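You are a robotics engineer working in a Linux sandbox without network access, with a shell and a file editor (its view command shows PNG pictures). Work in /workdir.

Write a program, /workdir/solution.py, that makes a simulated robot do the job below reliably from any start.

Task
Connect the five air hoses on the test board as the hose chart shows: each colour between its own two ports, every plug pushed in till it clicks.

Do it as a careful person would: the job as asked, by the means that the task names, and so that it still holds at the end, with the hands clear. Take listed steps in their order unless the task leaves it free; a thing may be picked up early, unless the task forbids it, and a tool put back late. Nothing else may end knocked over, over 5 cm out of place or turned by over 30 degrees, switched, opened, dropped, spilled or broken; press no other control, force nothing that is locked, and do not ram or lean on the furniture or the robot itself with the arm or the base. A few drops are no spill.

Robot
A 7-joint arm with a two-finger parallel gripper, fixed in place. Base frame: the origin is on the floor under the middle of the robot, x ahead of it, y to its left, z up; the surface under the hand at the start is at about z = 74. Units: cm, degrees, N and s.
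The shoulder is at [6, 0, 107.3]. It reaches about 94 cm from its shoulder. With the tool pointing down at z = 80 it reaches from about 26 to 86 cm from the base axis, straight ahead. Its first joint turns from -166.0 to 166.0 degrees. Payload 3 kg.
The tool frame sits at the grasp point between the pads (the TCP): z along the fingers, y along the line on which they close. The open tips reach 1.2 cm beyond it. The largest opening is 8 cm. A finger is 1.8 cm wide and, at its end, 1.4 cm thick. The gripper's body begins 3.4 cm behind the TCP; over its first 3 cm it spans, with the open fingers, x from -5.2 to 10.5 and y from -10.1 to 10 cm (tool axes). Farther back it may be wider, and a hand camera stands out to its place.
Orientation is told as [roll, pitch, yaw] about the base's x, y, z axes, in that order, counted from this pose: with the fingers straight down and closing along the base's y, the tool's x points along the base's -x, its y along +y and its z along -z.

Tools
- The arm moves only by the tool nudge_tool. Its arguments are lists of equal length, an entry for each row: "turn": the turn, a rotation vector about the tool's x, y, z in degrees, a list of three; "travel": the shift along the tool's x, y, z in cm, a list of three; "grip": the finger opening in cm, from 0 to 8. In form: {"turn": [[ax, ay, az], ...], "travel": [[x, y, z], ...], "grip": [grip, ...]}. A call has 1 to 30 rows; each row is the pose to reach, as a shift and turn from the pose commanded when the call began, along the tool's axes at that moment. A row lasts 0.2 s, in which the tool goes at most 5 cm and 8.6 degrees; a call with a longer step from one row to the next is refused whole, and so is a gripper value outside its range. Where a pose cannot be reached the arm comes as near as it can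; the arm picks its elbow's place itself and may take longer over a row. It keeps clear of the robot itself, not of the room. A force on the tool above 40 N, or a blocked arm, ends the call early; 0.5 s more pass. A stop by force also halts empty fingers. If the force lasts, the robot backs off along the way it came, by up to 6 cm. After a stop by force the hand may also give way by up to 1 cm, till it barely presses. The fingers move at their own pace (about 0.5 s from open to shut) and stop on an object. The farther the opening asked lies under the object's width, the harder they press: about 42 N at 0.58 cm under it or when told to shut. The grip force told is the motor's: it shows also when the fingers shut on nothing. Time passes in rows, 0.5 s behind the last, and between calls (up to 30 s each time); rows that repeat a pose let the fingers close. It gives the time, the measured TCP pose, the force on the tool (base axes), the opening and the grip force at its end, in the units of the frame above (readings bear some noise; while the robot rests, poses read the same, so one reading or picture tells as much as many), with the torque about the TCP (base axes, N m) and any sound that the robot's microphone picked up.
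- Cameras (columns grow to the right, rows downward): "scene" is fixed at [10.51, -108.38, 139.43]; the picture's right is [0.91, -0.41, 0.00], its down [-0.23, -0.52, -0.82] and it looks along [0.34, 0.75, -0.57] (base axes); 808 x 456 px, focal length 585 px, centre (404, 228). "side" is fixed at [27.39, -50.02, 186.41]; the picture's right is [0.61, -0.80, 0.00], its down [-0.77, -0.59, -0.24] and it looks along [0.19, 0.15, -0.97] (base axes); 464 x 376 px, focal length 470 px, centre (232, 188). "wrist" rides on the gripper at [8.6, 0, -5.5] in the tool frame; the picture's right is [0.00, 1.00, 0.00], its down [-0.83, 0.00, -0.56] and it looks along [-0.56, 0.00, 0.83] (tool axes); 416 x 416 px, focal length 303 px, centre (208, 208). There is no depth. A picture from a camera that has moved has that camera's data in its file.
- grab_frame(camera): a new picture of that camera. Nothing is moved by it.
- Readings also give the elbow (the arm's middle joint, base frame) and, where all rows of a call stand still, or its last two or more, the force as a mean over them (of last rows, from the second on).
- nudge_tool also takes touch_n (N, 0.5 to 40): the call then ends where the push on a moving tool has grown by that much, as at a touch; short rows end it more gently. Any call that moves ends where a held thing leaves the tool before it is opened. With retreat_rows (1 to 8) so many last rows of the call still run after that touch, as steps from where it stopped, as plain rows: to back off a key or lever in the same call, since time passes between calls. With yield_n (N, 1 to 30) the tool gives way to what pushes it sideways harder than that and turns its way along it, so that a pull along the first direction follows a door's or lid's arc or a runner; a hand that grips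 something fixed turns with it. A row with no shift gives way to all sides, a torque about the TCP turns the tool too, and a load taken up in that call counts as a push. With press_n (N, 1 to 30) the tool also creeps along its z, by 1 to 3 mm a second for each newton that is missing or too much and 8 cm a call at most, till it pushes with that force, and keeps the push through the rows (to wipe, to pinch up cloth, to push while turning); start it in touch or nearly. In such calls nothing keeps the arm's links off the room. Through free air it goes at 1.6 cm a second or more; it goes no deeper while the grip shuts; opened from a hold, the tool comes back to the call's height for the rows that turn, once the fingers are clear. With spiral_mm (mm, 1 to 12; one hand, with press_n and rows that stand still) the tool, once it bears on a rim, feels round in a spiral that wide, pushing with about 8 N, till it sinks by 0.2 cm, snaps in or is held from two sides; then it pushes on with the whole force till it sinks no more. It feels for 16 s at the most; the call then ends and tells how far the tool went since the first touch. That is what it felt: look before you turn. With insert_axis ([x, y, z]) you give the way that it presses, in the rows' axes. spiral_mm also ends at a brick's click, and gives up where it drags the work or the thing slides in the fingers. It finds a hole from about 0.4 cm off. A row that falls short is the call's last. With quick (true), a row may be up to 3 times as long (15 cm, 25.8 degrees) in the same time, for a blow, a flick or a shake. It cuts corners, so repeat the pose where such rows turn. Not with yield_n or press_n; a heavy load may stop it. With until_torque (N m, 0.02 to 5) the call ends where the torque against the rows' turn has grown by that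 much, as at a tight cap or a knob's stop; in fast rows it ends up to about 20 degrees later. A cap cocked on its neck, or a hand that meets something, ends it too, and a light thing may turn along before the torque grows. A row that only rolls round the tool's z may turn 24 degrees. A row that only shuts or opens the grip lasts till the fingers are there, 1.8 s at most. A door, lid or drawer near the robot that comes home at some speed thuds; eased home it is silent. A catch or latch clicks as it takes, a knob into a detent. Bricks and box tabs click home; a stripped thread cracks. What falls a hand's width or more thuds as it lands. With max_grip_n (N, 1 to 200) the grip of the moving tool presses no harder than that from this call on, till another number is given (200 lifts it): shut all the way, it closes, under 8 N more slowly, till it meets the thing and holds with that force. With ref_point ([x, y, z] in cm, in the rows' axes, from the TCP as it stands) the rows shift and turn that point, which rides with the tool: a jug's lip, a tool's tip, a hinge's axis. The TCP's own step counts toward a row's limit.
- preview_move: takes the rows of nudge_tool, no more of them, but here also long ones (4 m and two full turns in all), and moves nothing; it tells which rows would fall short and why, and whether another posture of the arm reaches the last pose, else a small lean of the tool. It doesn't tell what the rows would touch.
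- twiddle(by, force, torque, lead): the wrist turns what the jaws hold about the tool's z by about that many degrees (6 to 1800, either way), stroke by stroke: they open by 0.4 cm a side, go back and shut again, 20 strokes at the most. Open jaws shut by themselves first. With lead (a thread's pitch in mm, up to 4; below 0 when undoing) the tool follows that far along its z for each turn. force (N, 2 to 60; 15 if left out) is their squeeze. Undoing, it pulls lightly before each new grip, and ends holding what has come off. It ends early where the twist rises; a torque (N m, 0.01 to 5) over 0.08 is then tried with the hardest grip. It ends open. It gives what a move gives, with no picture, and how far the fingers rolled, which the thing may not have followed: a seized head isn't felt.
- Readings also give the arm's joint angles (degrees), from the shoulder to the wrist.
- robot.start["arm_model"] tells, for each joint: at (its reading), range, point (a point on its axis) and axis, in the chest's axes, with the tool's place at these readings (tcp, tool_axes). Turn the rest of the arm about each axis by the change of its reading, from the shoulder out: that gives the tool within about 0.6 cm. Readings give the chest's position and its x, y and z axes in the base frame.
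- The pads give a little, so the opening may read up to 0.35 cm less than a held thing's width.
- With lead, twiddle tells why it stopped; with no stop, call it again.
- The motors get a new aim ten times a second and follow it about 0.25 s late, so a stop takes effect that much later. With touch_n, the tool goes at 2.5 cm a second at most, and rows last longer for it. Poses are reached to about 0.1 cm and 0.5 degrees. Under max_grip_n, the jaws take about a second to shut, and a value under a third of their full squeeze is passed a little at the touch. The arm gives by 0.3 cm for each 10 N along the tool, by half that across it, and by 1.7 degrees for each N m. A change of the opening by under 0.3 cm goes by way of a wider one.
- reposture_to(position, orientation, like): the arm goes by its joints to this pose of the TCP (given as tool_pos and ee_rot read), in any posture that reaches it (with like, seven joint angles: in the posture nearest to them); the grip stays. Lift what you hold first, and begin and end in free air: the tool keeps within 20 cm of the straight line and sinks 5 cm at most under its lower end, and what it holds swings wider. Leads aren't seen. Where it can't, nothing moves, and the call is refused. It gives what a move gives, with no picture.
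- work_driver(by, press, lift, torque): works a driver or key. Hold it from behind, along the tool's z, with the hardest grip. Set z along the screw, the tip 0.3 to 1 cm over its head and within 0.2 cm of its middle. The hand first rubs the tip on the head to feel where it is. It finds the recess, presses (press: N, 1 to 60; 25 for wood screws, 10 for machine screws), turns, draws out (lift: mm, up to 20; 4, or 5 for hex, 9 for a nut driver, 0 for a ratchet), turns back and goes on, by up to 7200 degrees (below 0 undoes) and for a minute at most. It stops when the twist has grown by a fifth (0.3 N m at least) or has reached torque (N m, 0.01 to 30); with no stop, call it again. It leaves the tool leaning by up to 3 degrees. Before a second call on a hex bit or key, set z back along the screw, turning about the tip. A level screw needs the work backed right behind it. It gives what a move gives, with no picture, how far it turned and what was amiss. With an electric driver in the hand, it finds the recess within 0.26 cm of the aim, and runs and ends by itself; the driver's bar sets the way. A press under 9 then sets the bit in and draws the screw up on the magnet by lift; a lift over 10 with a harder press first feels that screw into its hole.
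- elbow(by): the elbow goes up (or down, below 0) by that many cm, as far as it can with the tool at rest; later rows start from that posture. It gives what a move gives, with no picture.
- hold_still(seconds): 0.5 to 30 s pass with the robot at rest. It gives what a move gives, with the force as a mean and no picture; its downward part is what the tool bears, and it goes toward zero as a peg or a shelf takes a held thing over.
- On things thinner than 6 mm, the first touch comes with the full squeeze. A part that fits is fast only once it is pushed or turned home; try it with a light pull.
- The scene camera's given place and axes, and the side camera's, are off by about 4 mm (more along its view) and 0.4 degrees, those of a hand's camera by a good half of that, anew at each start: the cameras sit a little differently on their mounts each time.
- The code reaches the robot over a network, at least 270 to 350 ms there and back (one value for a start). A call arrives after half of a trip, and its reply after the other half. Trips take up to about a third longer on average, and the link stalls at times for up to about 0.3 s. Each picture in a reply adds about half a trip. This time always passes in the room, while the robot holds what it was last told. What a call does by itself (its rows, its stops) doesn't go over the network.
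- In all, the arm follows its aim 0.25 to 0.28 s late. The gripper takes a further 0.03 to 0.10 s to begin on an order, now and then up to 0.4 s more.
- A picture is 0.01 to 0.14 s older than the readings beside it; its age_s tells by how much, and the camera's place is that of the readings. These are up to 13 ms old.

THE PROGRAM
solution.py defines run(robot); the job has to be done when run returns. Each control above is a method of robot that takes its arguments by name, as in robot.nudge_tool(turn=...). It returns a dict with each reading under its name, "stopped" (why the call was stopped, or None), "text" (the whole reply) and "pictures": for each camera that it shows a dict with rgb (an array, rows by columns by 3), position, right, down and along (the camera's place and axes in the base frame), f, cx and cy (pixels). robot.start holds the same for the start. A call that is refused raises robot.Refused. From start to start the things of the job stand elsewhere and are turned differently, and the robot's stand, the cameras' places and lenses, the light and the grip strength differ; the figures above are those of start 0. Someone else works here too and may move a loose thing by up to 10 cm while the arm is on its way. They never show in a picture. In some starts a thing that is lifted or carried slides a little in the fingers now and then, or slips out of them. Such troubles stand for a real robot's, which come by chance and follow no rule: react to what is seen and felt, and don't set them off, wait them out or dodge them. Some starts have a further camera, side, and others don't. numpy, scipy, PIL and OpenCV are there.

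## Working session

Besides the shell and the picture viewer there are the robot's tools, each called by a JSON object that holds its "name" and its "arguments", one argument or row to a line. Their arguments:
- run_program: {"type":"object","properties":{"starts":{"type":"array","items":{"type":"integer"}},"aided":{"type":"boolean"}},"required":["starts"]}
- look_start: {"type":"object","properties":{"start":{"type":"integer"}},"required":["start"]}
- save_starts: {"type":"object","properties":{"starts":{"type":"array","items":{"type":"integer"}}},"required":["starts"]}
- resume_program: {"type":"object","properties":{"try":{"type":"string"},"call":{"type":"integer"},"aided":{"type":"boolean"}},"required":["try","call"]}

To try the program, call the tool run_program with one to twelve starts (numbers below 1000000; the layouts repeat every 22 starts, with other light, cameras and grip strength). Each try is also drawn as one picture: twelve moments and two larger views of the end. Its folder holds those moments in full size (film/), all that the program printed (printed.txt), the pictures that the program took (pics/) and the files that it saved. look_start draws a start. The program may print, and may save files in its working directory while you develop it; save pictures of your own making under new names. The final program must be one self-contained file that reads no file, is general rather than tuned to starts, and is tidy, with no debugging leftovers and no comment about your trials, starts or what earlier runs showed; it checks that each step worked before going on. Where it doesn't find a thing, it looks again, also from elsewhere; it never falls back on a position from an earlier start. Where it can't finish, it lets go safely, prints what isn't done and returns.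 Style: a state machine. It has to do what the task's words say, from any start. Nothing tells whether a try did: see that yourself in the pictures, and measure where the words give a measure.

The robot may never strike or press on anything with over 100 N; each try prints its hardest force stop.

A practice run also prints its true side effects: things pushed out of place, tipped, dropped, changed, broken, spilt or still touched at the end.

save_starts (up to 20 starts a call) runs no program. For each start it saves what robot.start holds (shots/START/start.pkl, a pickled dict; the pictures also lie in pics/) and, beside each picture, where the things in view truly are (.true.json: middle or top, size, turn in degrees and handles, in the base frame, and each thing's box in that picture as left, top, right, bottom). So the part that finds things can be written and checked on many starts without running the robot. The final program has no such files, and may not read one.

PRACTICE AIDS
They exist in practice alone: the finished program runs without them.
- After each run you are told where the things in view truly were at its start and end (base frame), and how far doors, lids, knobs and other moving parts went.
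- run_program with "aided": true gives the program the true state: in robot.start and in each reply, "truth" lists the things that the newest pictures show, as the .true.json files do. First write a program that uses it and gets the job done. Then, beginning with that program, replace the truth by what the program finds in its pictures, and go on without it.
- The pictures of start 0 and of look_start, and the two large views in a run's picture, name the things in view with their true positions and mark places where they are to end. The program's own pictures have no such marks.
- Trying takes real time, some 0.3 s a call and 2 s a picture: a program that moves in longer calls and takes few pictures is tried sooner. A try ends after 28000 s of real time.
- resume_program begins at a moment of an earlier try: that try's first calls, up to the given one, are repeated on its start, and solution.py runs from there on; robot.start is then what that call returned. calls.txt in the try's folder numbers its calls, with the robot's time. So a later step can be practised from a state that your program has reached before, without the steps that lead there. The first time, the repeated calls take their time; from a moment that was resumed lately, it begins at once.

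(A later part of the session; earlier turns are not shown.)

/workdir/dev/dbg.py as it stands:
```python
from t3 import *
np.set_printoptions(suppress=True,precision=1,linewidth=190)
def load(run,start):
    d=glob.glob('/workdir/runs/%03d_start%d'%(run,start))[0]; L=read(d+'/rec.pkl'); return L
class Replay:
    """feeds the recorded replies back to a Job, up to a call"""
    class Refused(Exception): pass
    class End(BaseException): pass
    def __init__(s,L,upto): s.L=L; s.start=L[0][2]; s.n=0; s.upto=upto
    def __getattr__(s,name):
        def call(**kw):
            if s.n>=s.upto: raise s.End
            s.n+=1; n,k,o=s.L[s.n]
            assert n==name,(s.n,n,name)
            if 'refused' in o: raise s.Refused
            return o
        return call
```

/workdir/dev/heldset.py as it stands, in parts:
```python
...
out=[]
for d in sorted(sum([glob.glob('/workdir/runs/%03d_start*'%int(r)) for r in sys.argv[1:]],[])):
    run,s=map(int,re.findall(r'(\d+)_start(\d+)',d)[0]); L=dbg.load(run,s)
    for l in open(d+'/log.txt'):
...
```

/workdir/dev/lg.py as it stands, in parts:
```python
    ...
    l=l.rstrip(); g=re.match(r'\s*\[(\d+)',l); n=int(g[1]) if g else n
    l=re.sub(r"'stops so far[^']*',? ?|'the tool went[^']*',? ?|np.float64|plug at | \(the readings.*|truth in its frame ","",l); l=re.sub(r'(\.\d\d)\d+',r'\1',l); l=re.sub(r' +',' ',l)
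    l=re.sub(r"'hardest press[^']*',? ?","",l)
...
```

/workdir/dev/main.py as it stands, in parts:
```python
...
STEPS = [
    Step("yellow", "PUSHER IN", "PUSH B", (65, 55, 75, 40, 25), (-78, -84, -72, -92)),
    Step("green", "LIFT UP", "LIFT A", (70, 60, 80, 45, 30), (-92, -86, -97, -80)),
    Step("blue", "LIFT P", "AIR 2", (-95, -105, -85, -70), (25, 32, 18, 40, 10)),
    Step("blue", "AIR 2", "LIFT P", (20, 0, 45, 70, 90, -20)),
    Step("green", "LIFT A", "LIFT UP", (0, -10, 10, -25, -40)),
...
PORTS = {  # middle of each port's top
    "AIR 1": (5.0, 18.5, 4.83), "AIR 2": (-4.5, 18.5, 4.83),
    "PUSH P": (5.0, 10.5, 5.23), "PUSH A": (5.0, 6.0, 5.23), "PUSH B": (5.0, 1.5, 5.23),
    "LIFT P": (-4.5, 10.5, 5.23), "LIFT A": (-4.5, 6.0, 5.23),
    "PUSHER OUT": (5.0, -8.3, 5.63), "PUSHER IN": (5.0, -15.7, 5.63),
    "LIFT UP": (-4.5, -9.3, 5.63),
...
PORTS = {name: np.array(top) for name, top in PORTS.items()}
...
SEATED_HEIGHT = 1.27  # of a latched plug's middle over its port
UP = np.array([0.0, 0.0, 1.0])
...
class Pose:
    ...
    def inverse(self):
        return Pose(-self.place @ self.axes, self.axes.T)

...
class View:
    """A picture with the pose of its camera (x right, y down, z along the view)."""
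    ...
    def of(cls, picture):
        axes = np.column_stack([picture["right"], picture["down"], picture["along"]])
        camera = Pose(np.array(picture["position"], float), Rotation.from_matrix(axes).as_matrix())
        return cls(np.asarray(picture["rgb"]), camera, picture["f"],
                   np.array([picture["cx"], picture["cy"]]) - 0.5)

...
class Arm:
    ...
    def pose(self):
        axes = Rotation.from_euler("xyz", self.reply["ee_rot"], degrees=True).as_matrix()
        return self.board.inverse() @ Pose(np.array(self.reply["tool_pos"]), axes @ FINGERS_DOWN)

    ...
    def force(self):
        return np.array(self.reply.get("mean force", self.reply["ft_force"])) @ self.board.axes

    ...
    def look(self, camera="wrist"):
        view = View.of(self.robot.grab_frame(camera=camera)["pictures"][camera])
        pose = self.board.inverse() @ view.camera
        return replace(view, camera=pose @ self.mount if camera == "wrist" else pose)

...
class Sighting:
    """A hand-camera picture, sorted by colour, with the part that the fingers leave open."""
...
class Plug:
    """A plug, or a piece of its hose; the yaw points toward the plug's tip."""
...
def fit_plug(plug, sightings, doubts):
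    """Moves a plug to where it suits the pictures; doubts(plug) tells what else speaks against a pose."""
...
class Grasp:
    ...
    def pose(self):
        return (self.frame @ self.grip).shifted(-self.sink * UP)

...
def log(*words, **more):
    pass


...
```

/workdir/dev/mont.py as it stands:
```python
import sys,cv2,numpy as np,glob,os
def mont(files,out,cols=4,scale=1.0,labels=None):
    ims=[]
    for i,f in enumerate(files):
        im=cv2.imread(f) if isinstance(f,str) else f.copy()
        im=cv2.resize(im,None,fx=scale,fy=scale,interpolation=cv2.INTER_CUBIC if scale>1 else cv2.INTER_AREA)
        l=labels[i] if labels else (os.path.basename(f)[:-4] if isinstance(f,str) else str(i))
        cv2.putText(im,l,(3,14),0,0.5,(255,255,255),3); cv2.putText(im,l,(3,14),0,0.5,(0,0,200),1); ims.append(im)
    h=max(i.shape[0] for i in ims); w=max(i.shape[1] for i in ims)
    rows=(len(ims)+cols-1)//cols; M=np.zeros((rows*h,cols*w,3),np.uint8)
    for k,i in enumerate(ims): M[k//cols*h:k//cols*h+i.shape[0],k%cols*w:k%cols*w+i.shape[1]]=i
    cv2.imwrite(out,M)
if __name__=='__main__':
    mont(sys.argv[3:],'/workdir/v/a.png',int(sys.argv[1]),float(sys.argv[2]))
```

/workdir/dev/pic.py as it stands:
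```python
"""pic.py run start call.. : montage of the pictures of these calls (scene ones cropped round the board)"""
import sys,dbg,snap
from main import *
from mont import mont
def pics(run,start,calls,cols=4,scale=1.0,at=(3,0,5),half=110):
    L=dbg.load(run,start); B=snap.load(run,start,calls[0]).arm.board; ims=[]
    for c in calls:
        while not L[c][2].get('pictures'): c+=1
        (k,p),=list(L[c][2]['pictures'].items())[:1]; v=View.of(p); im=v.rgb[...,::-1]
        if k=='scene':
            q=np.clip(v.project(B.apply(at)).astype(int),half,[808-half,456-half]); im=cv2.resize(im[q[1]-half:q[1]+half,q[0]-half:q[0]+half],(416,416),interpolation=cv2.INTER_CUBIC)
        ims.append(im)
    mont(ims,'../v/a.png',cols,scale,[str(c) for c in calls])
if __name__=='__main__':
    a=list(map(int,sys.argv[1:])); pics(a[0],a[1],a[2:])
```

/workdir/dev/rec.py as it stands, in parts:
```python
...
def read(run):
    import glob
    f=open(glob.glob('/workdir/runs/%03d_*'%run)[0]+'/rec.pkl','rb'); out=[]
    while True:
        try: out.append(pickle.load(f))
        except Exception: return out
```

```bash
cd /workdir/dev; export OMP_NUM_THREADS=1; grep -n "pop" ../runs/029_start*/log.txt | cut -c1-260; grep -h "check \[" ../runs/029_start*/log.txt ../runs/022_start*/log.txt | sed 's/np.float64//g; s/[()'"'"',]//g; s/PUSHER //g; s/PUSH /P/g; s/LIFT /L/g' | cut -c1-200; python - <<'E'
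import dbg,snap
from main import *
for s,cs in ((20,(394,395,396,397,398,399)),(21,(518,519,520,521,522,523,524))):
    L=dbg.load(29,s); J=snap.load(29,s,cs[0]); a=J.arm
    for c in cs:
        n,kw,o=L[c]
        if 'tool_pos' in o: a.reply=o; print(s,c,n,a.pose.place.round(1),a.pose.axes[:,2].round(2),o['gripper_width'],a.force.round(1),[l for l in o['text'].split('\n') if 'heard' in l])
        else: print(s,c,n)
E
python -c "
import pic
pic.pics(29,21,[515,517,519,525],at=(5,14,8),half=80)"
```

```text
../runs/029_start20/log.txt:280:  [397 nudge_tool t=872.1] ['heard: pop']
../runs/029_start21/log.txt:255:  [523 nudge_tool t=1006.7] ['heard: pop, thud, thud']
[183]   check [LUP 1.38 0.81 LA 1.06 0.84]
[156]   check [LUP 1.29 0.8 LA 1.1 0.88]
[159]   check [AIR 1 1.07 0.81 PP 1.04 0.8]
[837]   check [IN 1.27 0.7 LUP 1.0 0.82 LP 1.15 0.68 AIR 2 1.08 0.73 LA 1.19 0.79 OUT 1.12 0.84 AIR 1 0.86 0.76 PP 1.06 0.7 PA 1.3 0.79 PB 1.11 0.87]
[404]   check [IN 0.93 0.92 LUP 1.1 0.86 LP 1.08 0.75 AIR 2 1.19 0.76 LA 1.17 0.84 OUT 1.14 0.87 AIR 1 -918.69 0.0]
[410]   check [AIR 1 -698.23 0.0]
[730]   check [IN 1.75 0.6 LUP 1.07 0.88 LP 1.09 0.77 AIR 2 1.21 0.78 LA 1.21 0.84 OUT 1.15 0.81 AIR 1 0.76 0.79 PP 1.11 0.71 PA 1.13 0.8 PB 1.09 0.87]
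[736]   check [IN 1.63 0.86]
[580]   check [IN 1.31 0.96 LUP 1.6 0.89 LP 1.14 0.83 AIR 2 1.21 0.83 OUT 1.32 0.91 AIR 1 -697.34 0.0]
[586]   check [AIR 1 -697.77 0.0]
[931]   check [IN 1.32 0.97 LUP 1.54 0.89 LP 1.19 0.83 AIR 2 1.23 0.84 OUT 1.31 0.91 PA 1.44 0.91 PB 1.31 0.93]
[413]   check [IN 1.08 0.93 LUP 1.15 0.9 LP 1.11 0.87 AIR 2 1.15 0.87 LA 1.03 0.91 OUT 1.18 0.86 AIR 1 1.09 0.87 PP 1.07 0.86 PA 1.18 0.91 PB 1.16 0.91]
[382]   check [IN 1.24 0.95 LUP 1.12 0.9 LP 1.12 0.81 AIR 2 1.22 0.84 LA 1.19 0.87 OUT 1.25 0.85 AIR 1 1.27 0.86 PP 1.16 0.83 PA 1.25 0.86 PB 1.16 0.89]
[427]   check [IN 0.85 0.86 LUP 1.14 0.88 LP 1.02 0.72 AIR 2 1.16 0.78 OUT 1.5 0.78 AIR 1 1.2 0.8 PP 1.19 0.72 PA 1.07 0.79 PB 1.03 0.79]
[336]   check [IN 1.31 0.96 LUP 1.09 0.88 LP 1.08 0.69 AIR 2 1.06 0.74 LA 1.02 0.8 OUT 1.18 0.82 AIR 1 1.24 0.75 PP 0.94 0.74 PA 1.18 0.81 PB 1.14 0.82]
[311]   check [IN 0.93 0.92 LUP 1.08 0.92 LP 1.07 0.83 AIR 2 1.16 0.86 LA 1.14 0.9 OUT 1.28 0.74 AIR 1 0.75 0.83 PP 0.98 0.83 PA 1.17 0.9 PB 1.21 0.9]
[442]   check [IN 1.15 0.85 LUP 1.04 0.85 LP 1.09 0.73 AIR 2 1.15 0.82 LA 1.1 0.87 OUT 1.16 0.86 AIR 1 1.21 0.79 PA 1.3 0.86 PB 1.19 0.89]
[357]   check [IN 1.23 0.96 LUP 1.4 0.72 LP 1.17 0.82 AIR 2 1.22 0.87 LA 1.2 0.9 OUT 1.22 0.91 AIR 1 0.85 0.84 PP 1.11 0.85 PA 1.28 0.89 PB 1.15 0.89]
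[472]   check [IN 1.28 0.95 LUP 1.16 0.88 LP 1.09 0.8 AIR 2 1.24 0.83 OUT 1.18 0.84 AIR 1 1.09 0.68 PP 1.04 0.74 PA 1.36 0.84 PB 1.22 0.88]
20 394 nudge_tool [ 5.8 10.5  9.5] [-0.7  0.  -0.7] 2.55 [-0.   0.2 -0. ] []
20 395 grab_frame
20 396 nudge_tool [ 5.8 10.5  9.5] [-0.7  0.  -0.7] 3.15 [ 0.1  0.2 -0.3] []
20 397 nudge_tool [13.6 10.6 35.9] [-0.7  0.  -0.7] 3.15 [-0.5 -0.8 -0.5] ['heard: pop']
20 398 grab_frame
20 399 nudge_tool [ 16.3 -11.1  35.5] [-0.5 -0.2 -0.8] 3.15 [ 0.6  0.1 -1.2] []
21 518 nudge_tool [ 5.8 10.5  9.5] [-0.8 -0.  -0.6] 2.59 [ 0.   0.2 -0.1] []
21 519 grab_frame
21 520 nudge_tool [ 5.8 10.5  9.5] [-0.8 -0.  -0.6] 3.16 [ 0.2  0.2 -0.1] []
21 521 nudge_tool [13.9 10.6 35.6] [-0.4 -0.  -0.9] 3.22 [-2.3  1.1 -8.8] []
21 522 grab_frame
21 523 nudge_tool [ 7.7 39.9 37.7] [ 0.2 -0.5 -0.8] 3.2 [ 0.1 -0.2 -0.7] ['heard: pop, thud, thud']
21 524 nudge_tool [ 7.6 39.9 37.7] [ 0.2 -0.5 -0.8] 8.02 [-0.4 -0.1 -0.2] ['heard: thud, thud, thud']
```

View /workdir/v/a.png

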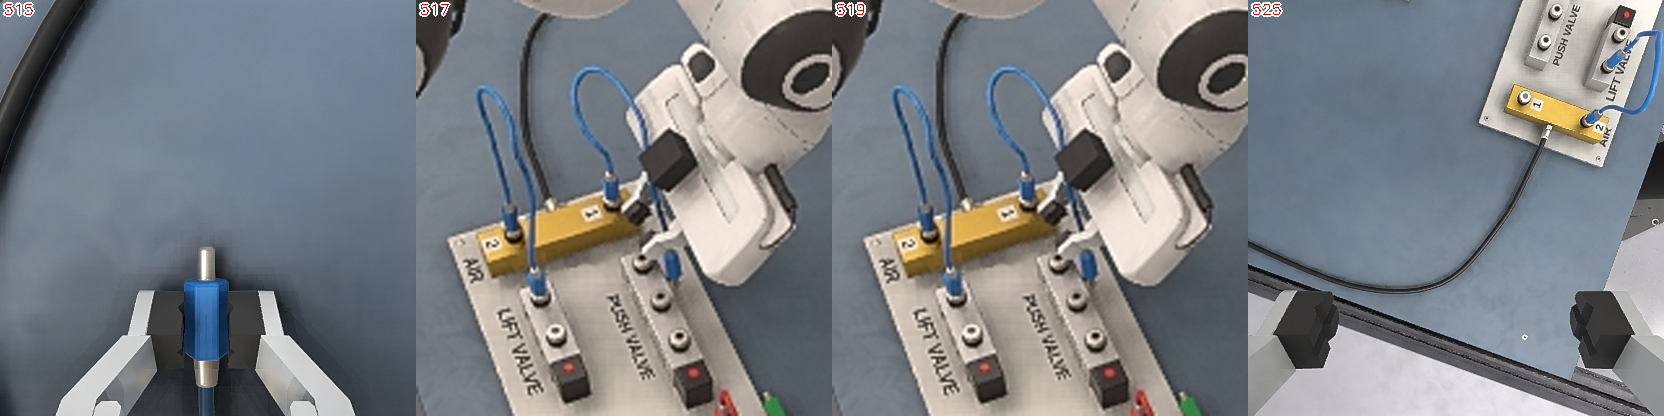

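```bash
cd /workdir/dev; export OMP_NUM_THREADS=1; cat > t33.py <<'E'
import dbg,snap,re,glob,sys
from main import *
for d in sorted(sum([glob.glob('/workdir/runs/%03d_start*'%int(r)) for r in sys.argv[1:]],[])):
    run,s=map(int,re.findall(r'(\d+)_start(\d+)',d)[0]); L=dbg.load(run,s)
    c0=[int(m[1]) for m in re.finditer(r'\[(\d+)\] == check_board',open(d+'/log.txt').read())][-1]
    J=snap.load(run,s,c0); a=J.arm; B=a.board.inverse(); S=[]
    for n,kw,o in L[c0+1:]:
        if n=='grab_frame' and kw['camera']=='wrist':
            v=View.of(o['pictures']['wrist']); S.append(Sighting(replace(v,camera=B@v.camera@a.mount),J.white,8.0))
    out=[]
    for st in STEPS:
        if st.port in J.seated:
            top=PORTS[st.port]
            f=lambda k,SS:fit_plug(Plug(st.colour,top+UP*SEATED_HEIGHT,0,90),SS,lambda p:np.append(k*(p.place-top)[:2],p.pitch-90))
            p,q=f(30,S),f(3,S); out.append('%s %.2f/%.2f(%.2f)'%(st.port.replace('PUSHER ','').replace('PUSH ','P').replace('LIFT ','L'),p.place[2]-top[2],q.place[2]-top[2],q.match))
    print(s,len(S),[x.view.camera.place.round().tolist() for x in S],'\n  ',' '.join(out))
E
python t33.py 29;  python - <<'E'
import dbg,snap,pic
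from main import *
L=dbg.load(29,21); J=snap.load(29,21,254); a=J.arm
print([p.place.round(1).tolist() for p in J.onward[::3]])
for c in (253,254,255,257):
    n,kw,o=L[c]
    if 'tool_pos' in o: a.reply=o; print(c,n,a.pose.place.round(1),a.pose.axes[:,2].round(2),o['gripper_width'],a.force.round(1),o['stopped'])
pic.pics(29,21,[236,247,250,256],at=(5,-12,8),half=70)
E
```

```text
16 2 [[20.0, -18.0, 42.0], [20.0, 22.0, 42.0]] 
   LUP 1.35/1.35(0.74) LA 1.08/1.08(0.83)
17 2 [[20.0, -18.0, 42.0], [20.0, 22.0, 42.0]] 
   LUP 1.28/1.27(0.74) LA 1.09/1.07(0.85)
18 2 [[20.0, -18.0, 42.0], [20.0, 22.0, 42.0]] 
   AIR 1 0.85/0.87(0.73) PP 1.03/1.06(0.74)
19 2 [[20.0, -18.0, 42.0], [20.0, 22.0, 42.0]] 
   IN 1.27/1.27(0.59) LUP 1.13/1.12(0.80) LP 0.95/0.95(0.45) AIR 2 1.00/0.99(0.65) LA 1.16/1.11(0.78) OUT 1.03/1.02(0.76) AIR 1 0.95/0.96(0.65) PP 1.11/1.12(0.68) PA 1.19/1.16(0.75) PB 1.05/1.05(0.82)
20 4 [[20.0, -18.0, 42.0], [20.0, 22.0, 42.0], [-0.0, -34.0, 40.0], [2.0, 38.0, 40.0]] 
   IN 1.71/1.70(0.70) LUP 1.14/1.14(0.69) LP 1.10/1.10(0.72) AIR 2 1.21/1.21(0.61) LA 1.20/1.20(0.69) OUT 1.22/1.22(0.74) AIR 1 1.26/1.26(0.60) PP 1.16/1.16(0.51) PA 1.14/1.13(0.68) PB 1.16/1.16(0.85)
21 2 [[20.0, -18.0, 42.0], [20.0, 22.0, 42.0]] 
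   IN 1.32/1.52(0.98) LUP 1.63/1.69(0.79) LP 1.21/1.20(0.82) AIR 2 1.30/1.33(0.80) OUT 1.21/1.21(0.86) PA 1.22/1.22(0.87) PB 1.21/1.21(0.90)
[[11.7, -7.9, 3.0], [11.7, -7.9, 6.6], [11.4, -8.5, 9.5], [10.6, -10.2, 11.0], [9.7, -12.0, 12.6], [8.9, -13.8, 14.2], [7.7, -15.0, 15.5], [5.8, -15.2, 16.3], [3.9, -15.4, 17.2], [2.1, -15.7, 18.1], [0.2, -15.9, 18.9], [-1.0, -17.1, 19.0], [-1.9, -18.9, 18.8], [-2.7, -20.7, 18.5], [-3.5, -22.5, 18.3], [-5.5, -24.2, 16.1], [-8.0, -25.8, 12.9], [-10.5, -27.4, 9.7], [-11.3, -27.9, 6.2]]
253 nudge_tool [11.8 -8.   3. ] [-0.1 -0.2 -1. ] 0.43 [ 0.1 -0.1  0.1] None
254 nudge_tool [ -4.1 -23.2  17.8] [ 0.1  0.  -1. ] 0.43 [ 0.9  2.8 -1.7] None
255 nudge_tool [ -9.8 -25.5   8.7] [ 0.   0.1 -1. ] 0.38 [ 5.7 12.4  1.3] stopped in row 9: the force on the tool passed its limit at 48 N (the readings are from after the stop); the commanded pose is now the measured one
257 nudge_tool [  9.9 -11.2  11.9] [ 0.  -0.2 -1. ] 0.39 [0.1 0.4 0.8] None
```

View /workdir/v/a.png

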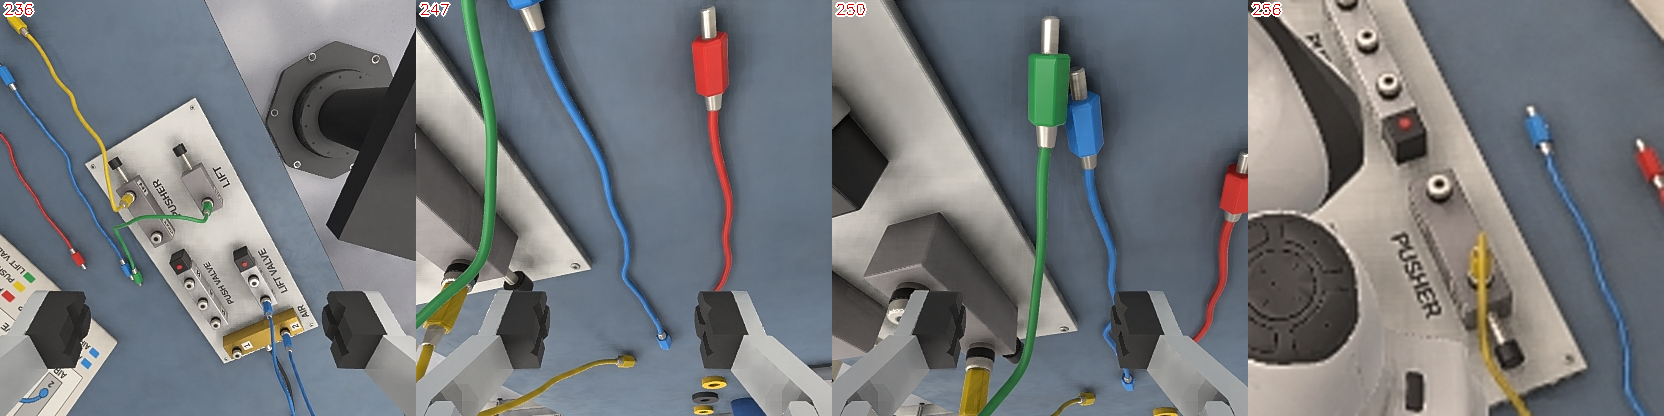

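```bash
cd /workdir; ls; ls dev; wc -l dev/p*.py
```

```text
dev
pics
runs
shots
solution.py
start0
v
__pycache__
ba0.py
board0.py
boards.pkl
build.sh
charts.pkl
close.pkl
close.py
dbg.py
dry.py
e1.py
e2.py
ed.py
exp1.py
heldset.py
ikm.py
ins.pkl
ins.py
k1.py
k2.py
k3.py
kin0.py
lay.py
lays.pkl
lays.py
lg.py
lib0.py
main.py
mont.py
o1.txt
o2.txt
old
ortho.py
p1_geometry.py
p2_arm.py
p3_board.py
p4_plugs.py
p5_room.py
p6_plan.py
p7_job.py
pic.py
rec.py
res.py
resnap.py
scen.py
sheet.py
show.py
show3.sh
snap.py
sol_wrap.py
syn.py
t1.py
t10.py
t11.py
t12.py
t13.py
t14.py
t15.py
t16.py
t17.py
t18.py
t19.py
t20.py
t21.py
t22.py
t23.py
t24.py
t25.py
t26.py
t27.py
t27_19.pkl
t27_21.pkl
t28.py
t3.py
t30.py
t31.py
t32.py
t33.py
t4.py
t5.py
t6.py
t7.py
t8.py
t9.py
why.py
wrap.py
   281 dev/p1_geometry.py
   146 dev/p2_arm.py
   121 dev/p3_board.py
   322 dev/p4_plugs.py
   226 dev/p5_room.py
   471 dev/p6_plan.py
   519 dev/p7_job.py
    15 dev/pic.py
  2101 total
```

```bash
cd /workdir/dev; cat p1_geometry.py p2_arm.py
```

```text
"""Connects the five air hoses of the test board as the hose chart shows.

Lengths are in cm and angles in degrees.  Once the board is found, everything
is told in the board's frame: its origin is on the table under the middle of
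the plate, x points away from the robot and y toward the AIR manifold.
"""
from collections import Counter
from dataclasses import dataclass, replace
from itertools import cycle, product

import cv2
import numpy as np
from scipy import ndimage
from scipy.optimize import least_squares
from scipy.spatial.transform import Rotation

# ------------------------------------------------------------------ the job


@dataclass(frozen=True)
class Step:
    """One plug to be pushed in.

    The hand leans toward one of the given bearings at the port.  If the hose's other plug
    is still loose, it is laid down toward one of the trails, where it can be picked up.
    """
    colour: str
    port: str
    partner: str  # the port for the hose's other plug
    leans: tuple
    trails: tuple = ()


# The hose chart, in an order that leaves the hand room at every port.
STEPS = [
    Step("yellow", "PUSHER IN", "PUSH B", (65, 55, 75, 40, 25), (-78, -84, -72, -92)),
    Step("green", "LIFT UP", "LIFT A", (70, 60, 80, 45, 30), (-92, -86, -97, -80)),
    Step("blue", "LIFT P", "AIR 2", (-95, -105, -85, -70), (25, 32, 18, 40, 10)),
    Step("blue", "AIR 2", "LIFT P", (20, 0, 45, 70, 90, -20)),
    Step("green", "LIFT A", "LIFT UP", (0, -10, 10, -25, -40)),
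    Step("red", "PUSHER OUT", "PUSH A", (60, 50, 40, 25), (-54, -48, -60, -66, -72)),
    Step("blue", "AIR 1", "PUSH P", (-80, -70, -90, -60), (48, 42, 55, 35, 62)),
    Step("blue", "PUSH P", "AIR 1", (0, -20, -40, 15, -55)),
    Step("red", "PUSH A", "PUSHER OUT", (0, -10, 10, -25, -40)),
    Step("yellow", "PUSH B", "PUSHER IN", (0, -10, 10, -25)),
]
HOSE_COLOURS = ("blue", "green", "yellow", "red")
TABLE_Z = 74.0
PLATE = (10.0, 23.0, 0.6)  # half width, half length, height
PORTS = {  # middle of each port's top
    "AIR 1": (5.0, 18.5, 4.83), "AIR 2": (-4.5, 18.5, 4.83),
    "PUSH P": (5.0, 10.5, 5.23), "PUSH A": (5.0, 6.0, 5.23), "PUSH B": (5.0, 1.5, 5.23),
    "LIFT P": (-4.5, 10.5, 5.23), "LIFT A": (-4.5, 6.0, 5.23),
    "PUSHER OUT": (5.0, -8.3, 5.63), "PUSHER IN": (5.0, -15.7, 5.63),
    "LIFT UP": (-4.5, -9.3, 5.63),
}
PORTS = {name: np.array(top) for name, top in PORTS.items()}
BLOCKS = [  # x from, x to, y from, y to, height
    (-7.5, 7.5, 17.0, 20.0, 3.3), (-0.7, 0.7, 20.0, 22.0, 2.6),
    (-5.8, -3.2, 1.4, 12.2, 3.8), (3.7, 6.3, -3.1, 12.2, 3.8),
    (-6.1, -2.9, -14.3, -7.7, 4.1), (-5.4, -3.6, -19.0, -14.3, 3.3),
    (3.4, 6.6, -17.3, -6.7, 4.1), (4.1, 5.9, -22.0, -17.3, 3.3),
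]
BUTTONS = [(-4.5, 2.7, 4.1), (5.0, -1.8, 4.1)]
CHART_HEIGHT, CHART_SLOPE = 27.0, 2.3
LOOP_HEIGHT = 21.0  # of a connected hose
STUB_HEIGHT = 13.0  # up to here a hose stands stiffly over its port
PORT_RADIUS = 0.8

# A plug, along its axis from the middle of its coloured body.
BODY_HALF, BODY_RADIUS, TIP, FERRULE = 1.2, 0.72, 2.3, 2.1
HOSE_LENGTH, HOSE_RADIUS = 30.6, 0.25
LYING_HEIGHT = 0.65  # of a plug's middle over what it lies on
SEATED_HEIGHT = 1.27  # of a latched plug's middle over its port

UP = np.array([0.0, 0.0, 1.0])

# ----------------------------------------------------------------- geometry


def unit(vector):
    vector = np.asarray(vector, float)
    return vector / np.linalg.norm(vector)


def wrap(angle):
    return (angle + 180.0) % 360.0 - 180.0


def spin(axis, angle):
    """Rotation matrices about x, y or z (0, 1, 2) for one or many angles."""
    angle = np.radians(angle)
    cos, sin = np.cos(angle), np.sin(angle)
    i, j = (axis + 1) % 3, (axis + 2) % 3
    matrix = np.zeros(np.shape(angle) + (3, 3))
    matrix[..., axis, axis] = 1.0
    matrix[..., i, i] = matrix[..., j, j] = cos
    matrix[..., j, i], matrix[..., i, j] = sin, -sin
    return matrix


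def heading(yaw):
    return spin(2, yaw)[:, 0]


def at_height(place, height):
    return np.array([place[0], place[1], height], float)


def bearing(vector):
    return float(np.degrees(np.arctan2(vector[1], vector[0])))


@dataclass
class Pose:
    place: np.ndarray
    axes: np.ndarray  # as columns

    def __matmul__(self, other):
        return Pose(self.apply(other.place), self.axes @ other.axes)

    def apply(self, points):
        return np.asarray(points) @ self.axes.T + self.place

    def inverse(self):
        return Pose(-self.place @ self.axes, self.axes.T)

    def shifted(self, shift):
        return Pose(self.place + shift, self.axes)

    def step_to(self, other):
        """The shift and the rotation vector to another pose, in this pose's axes."""
        turn = Rotation.from_matrix(self.axes.T @ other.axes).as_rotvec(degrees=True)
        return (other.place - self.place) @ self.axes, turn

    def stepped(self, shift, turn):
        return self @ Pose(shift, Rotation.from_rotvec(turn, degrees=True).as_matrix())

    def distance_to(self, other):
        return tuple(np.linalg.norm(part) for part in self.step_to(other))


def line(*poses):
    """Closely spaced poses along straight legs through the given ones."""
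    path = [poses[0]]
    for start, end in zip(poses, poses[1:]):
        shift, turn = start.step_to(end)
        count = int(max(np.linalg.norm(shift) / 1.5, np.linalg.norm(turn) / 4)) + 1
        path += [start.stepped(shift * k / count, turn * k / count) for k in range(1, count + 1)]
    return path


def plug_pose(place, yaw, pitch, roll=0.0):
    """A plug's frame: x toward its tip, which dips by pitch; z toward the hand."""
    return Pose(np.array(place, float), spin(2, yaw) @ spin(1, pitch) @ spin(0, roll))


def grip_pose(slant, depth=0.96, along=-0.45, skew=0.0):
    """The tool in a plug's frame, with the fingers at slant to the plug's axis."""
    return Pose(np.array([along, 0.0, depth]), spin(1, 90.0 + slant) @ spin(2, 180.0 + skew))


@dataclass
class Seat:
    """How a held plug sits: how much farther ahead than aimed at, how much nearer its ends are."""
    along: float = 0.0
    tip: float = 0.08
    tail: float = 0.0

    def grip(self, aimed):
        pitch = np.degrees(np.arctan2(self.tail - self.tip, TIP + FERRULE))
        middle = (self.tip * FERRULE + self.tail * TIP) / (TIP + FERRULE)
        return plug_pose([self.along, 0.0, middle], 0.0, pitch).inverse() @ aimed


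CAMERA_IN_TOOL = Pose(np.array([8.6, 0.0, -5.5]), spin(1, -34.0) @ spin(2, 90.0))


def looking_pose(eye, target, yaw):
    """The tool's pose that puts its camera at eye, facing target, picture's top toward yaw."""
    along = unit(np.subtract(target, eye))
    right = unit(np.cross(along, heading(yaw)))
    camera = Pose(np.array(eye, float), np.column_stack([right, np.cross(along, right), along]))
    return camera @ CAMERA_IN_TOOL.inverse()


def looking_down(x, y, z, yaw):
    return looking_pose((x, y, z), (x, y, 0.0), yaw)


# --------------------------------------------------------------- kinematics


class Kinematics:
    """The seven-joint arm, in the base frame."""

    AXES = (2, 1, 2, 1, 2, 1, 2)
    LINKS = np.array([[0, 0, 0], [0, 0, 0], [0, 0, 31.6], [8.25, 0, 0],
                      [-8.25, 0, 38.4], [0, 0, 0], [-8.8, 0, 0]])
    HAND_LENGTH = 20.7

    def __init__(self, start):
        model = start["arm_model"]
        self.limits = np.array(model["range"], float)
        self.limits[3] = 33.0, 168.0  # from nearly stretched to nearly meeting the base
        self.limits[5, 1] = 140.0  # farther, the hand meets the forearm
        self.shoulder = np.add(start["chest position"], model["point"][1])

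    def margin(self, joints):
        return np.minimum(joints - self.limits[:, 0], self.limits[:, 1] - joints).min(-1)

    def chain(self, joints):
        """For rows of joint angles: the tool's places and axes, the joints' places and axes."""
        place, axes = np.tile(self.shoulder, (len(joints), 1)), np.eye(3)
        points, directions = [], []
        for axis, link, angle in zip(self.AXES, self.LINKS, joints.T):
            place = place + axes @ link
            axes = axes @ spin(axis, angle)
            points.append(place)
            directions.append(axes[..., axis])
        tool = place + axes[..., 2] * self.HAND_LENGTH
        return tool, axes, np.stack(points, 1), np.stack(directions, 1)

    def bulges(self, joints):
        """The middles of balls that cover the arm from the elbow to the wrist."""
        _, _, points, directions = self.chain(joints)
        elbow, wrist, roll = points[:, 3], points[:, 4], points[:, 6]
        hinge, forearm, side, hand = np.moveaxis(directions[:, 3:], 1, 0)
        return np.stack([elbow + 5 * hinge, elbow - 5 * hinge, wrist - 22 * forearm,
                         wrist - 11 * forearm + 4 * side, wrist + side, wrist + 7.5 * side,
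                         roll - 3 * hand, roll + 2 * hand], 1)

    def postures(self, pose):
        """Postures that reach a pose, solved for a range of angles of the last joint."""
        upper, fore = self.LINKS[2] + self.LINKS[3], self.LINKS[4]
        q7 = np.arange(self.limits[6, 0] + 2, self.limits[6, 1], 5.0)
        axes6 = pose.axes @ spin(2, -q7)
        reach = pose.place - axes6 @ (self.LINKS[6] + UP * self.HAND_LENGTH) - self.shoulder
        with np.errstate(invalid="ignore"):
            bend = np.arccos(((reach ** 2).sum(1) - upper @ upper - fore @ fore)
                             / (2 * np.linalg.norm(upper) * np.linalg.norm(fore)))
            q4 = np.degrees(bend + np.arctan2(upper[0], upper[2]) - np.arctan2(fore[0], fore[2]))
            in4 = spin(1, -q4) @ upper + fore
            in6 = np.einsum("nij,ni->nj", axes6, reach)
            roll = np.degrees(np.arcsin(-in6[:, 1] / in4[:, 0]))
        found = []
        for q5 in (roll, 180.0 - roll):
            q6 = np.degrees(np.arctan2(in4[:, 0] * np.cos(np.radians(q5)), in4[:, 2])
                            - np.arctan2(in6[:, 0], in6[:, 2]))
            axes3 = axes6 @ spin(1, -q6) @ spin(2, -q5) @ spin(1, -q4)
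            for sign in (1, -1):
                q1 = np.degrees(np.arctan2(sign * axes3[:, 1, 2], sign * axes3[:, 0, 2]))
                q2 = np.degrees(sign * np.arccos(np.clip(axes3[:, 2, 2], -1, 1)))
                q3 = np.degrees(np.arctan2(sign * axes3[:, 2, 1], -sign * axes3[:, 2, 0]))
                found.append(np.column_stack([q1, q2, q3, q4, wrap(q5), wrap(q6), q7]))
        found = np.vstack(found)
        found = found[np.isfinite(found).all(1)]
        return found[self.margin(found) > 1]

    def track(self, joints, path):
        """The postures that the arm's controller goes through along a path, for rows of
        starting postures, and for each the least room that its joints have on the way."""
        history, room = [], self.margin(joints)
        for pose in path:
            before = joints
            for _ in range(2):
                place, axes, points, directions = self.chain(joints)
                turn = Rotation.from_matrix(pose.axes @ axes.swapaxes(1, 2)).as_rotvec()
                error = np.hstack([(pose.place - place) / 50, turn])
                rates = np.concatenate([np.cross(directions, place[:, None] - points) / 50,
                                        directions], 2)
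                weights = np.linalg.solve(rates.swapaxes(1, 2) @ rates + 1e-4 * np.eye(6),
                                          error[..., None])
                joints = joints + np.degrees(rates @ weights)[..., 0]
            haste = abs(joints - before).max(1)
            room = np.minimum.reduce([room, self.margin(joints), 2 * (25 - haste),
                                      30 - 1000 * abs(error).max(1)])
            history.append(joints)
        return np.array(history), room


# ---------------------------------------------------------------- the robot

FINGERS_DOWN = np.diag([-1.0, 1.0, -1.0])


class Setback(Exception):
    """A step did not work out; the state machine decides how to go on."""


@dataclass
class View:
    """A picture with the pose of its camera (x right, y down, z along the view)."""
    rgb: np.ndarray
    camera: Pose
    focal: float
    middle: np.ndarray

    @classmethod
    def of(cls, picture):
        axes = np.column_stack([picture["right"], picture["down"], picture["along"]])
        camera = Pose(np.array(picture["position"], float), Rotation.from_matrix(axes).as_matrix())
        return cls(np.asarray(picture["rgb"]), camera, picture["f"],
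                   np.array([picture["cx"], picture["cy"]]) - 0.5)

    def project(self, points):
        seen = self.camera.inverse().apply(points)
        return seen[..., :2] / np.maximum(seen[..., 2:], 1e-3) * self.focal + self.middle

    def sample(self, image, points, outside=0):
        """What an image of this view holds at a two-dimensional array of points."""
        pixels = np.clip(self.project(points), -9, 9999).astype(np.float32)
        return cv2.remap(image, pixels[..., 0], pixels[..., 1], cv2.INTER_LINEAR,
                         borderValue=[outside] * 3)

    def ray(self, pixel):
        return self.camera.axes @ np.append((pixel - self.middle) / self.focal, 1.0)

    def on_level(self, pixel, height):
        ray = self.ray(pixel)
        return self.camera.place + ray * (height - self.camera.place[2]) / ray[2]


class Arm:
    """Moves the tool through poses of the board's frame and keeps the last readings."""

    def __init__(self, robot):
        self.robot = robot
        self.reply = robot.start
        self.kinematics = Kinematics(robot.start)
        self.board = Pose(np.zeros(3), np.eye(3))  # in the base frame
        self.mount = Pose(np.zeros(3), np.eye(3))  # the hand camera, seen from its given pose
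        self.opening = float(np.clip(self.reply["gripper_width"], 0, 8))
        self.aim = self.pose
        self.pops = 0

    def set_board(self, board):
        self.aim = board.inverse() @ self.board @ self.aim
        self.board = board

    @property
    def pose(self):
        axes = Rotation.from_euler("xyz", self.reply["ee_rot"], degrees=True).as_matrix()
        return self.board.inverse() @ Pose(np.array(self.reply["tool_pos"]), axes @ FINGERS_DOWN)

    @property
    def joints(self):
        return np.array(self.reply["joint angles"])

    @property
    def width(self):
        return self.reply["gripper_width"]

    @property
    def force(self):
        return np.array(self.reply.get("mean force", self.reply["ft_force"])) @ self.board.axes

    def heard(self, sound):
        return any(row.startswith("heard") and sound in row
                   for row in self.reply["text"].splitlines())

    def look(self, camera="wrist"):
        view = View.of(self.robot.grab_frame(camera=camera)["pictures"][camera])
        pose = self.board.inverse() @ view.camera
        return replace(view, camera=pose @ self.mount if camera == "wrist" else pose)

    def rows(self, poses, opening=None, **options):
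        """One call of nudge_tool; tells whether it ran to its end."""
        if opening is not None:
            self.opening = opening
        steps = [self.aim.step_to(pose) for pose in poses]
        self.reply = self.robot.nudge_tool(
            turn=[turn.tolist() for _, turn in steps], travel=[shift.tolist() for shift, _ in steps],
            grip=[self.opening] * len(poses), **options)
        self.pops += self.heard("pop")
        off, askew = self.pose.distance_to(poses[-1])
        done = not self.reply["stopped"] and off < 1.8 and askew < 4.0
        deflected = done and "press_n" not in options and np.linalg.norm(self.force) > 2.5
        self.aim = poses[-1] if deflected else self.pose
        return done

    def follow(self, path, speed=4.2, opening=None, rest=0, **options):
        """Goes along closely spaced poses at speed (cm a row), easing in and out."""
        path = line(self.aim, path[0]) + path[1:]
        rate = min(7.5, 2.5 * speed)
        legs = [max(far / speed, turn / rate, 1e-6) for far, turn in
                (a.distance_to(b) for a, b in zip(path, path[1:]))]
        marks = np.concatenate([[0], np.cumsum(legs)])
        paces = np.ones(int(marks[-1]) + 2)
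        paces[[0, -1]] = 0.5
        poses = []
        for at in np.interp(np.cumsum(paces) / paces.sum() * marks[-1], marks, range(len(path))):
            k = min(int(at), len(path) - 2)
            shift, turn = path[k].step_to(path[k + 1])
            poses.append(path[k].stepped(shift * (at - k), turn * (at - k)))
        poses += [path[-1]] * rest
        return all(self.rows(poses[first:first + 30], opening, **options)
                   for first in range(0, len(poses) - 1, 29))

    def go(self, path, speed=4.2, **options):
        """As follow, for a way that has to be free."""
        if not self.follow(path if isinstance(path, list) else [path], speed, **options):
            raise Setback("the arm stopped short: %s" % (self.reply["stopped"] or "out of reach"))

    def set_opening(self, opening):
        self.rows([self.aim] * 3, opening)

    def wait(self, seconds):
        self.reply = self.robot.hold_still(seconds=seconds)

    def reposture(self, joints, splits=2):
        """Swings to a posture, in parts if need be; tells whether it got there."""
        (place,), (axes,), _, _ = self.kinematics.chain(joints[None])
        angles = Rotation.from_matrix(axes @ FINGERS_DOWN).as_euler("xyz", degrees=True)
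        try:
            self.reply = self.robot.reposture_to(
                position=place.tolist(), orientation=angles.tolist(), like=joints.tolist())
        except self.robot.Refused:
            return splits > 0 and all(self.reposture(part, splits - 1)
                                      for part in ((self.joints + joints) / 2, joints))
        self.pops += self.heard("pop")
        self.aim = self.pose
        if self.reply["stopped"]:
            raise Setback("the arm stopped short: %s" % self.reply["stopped"])
        return True
```

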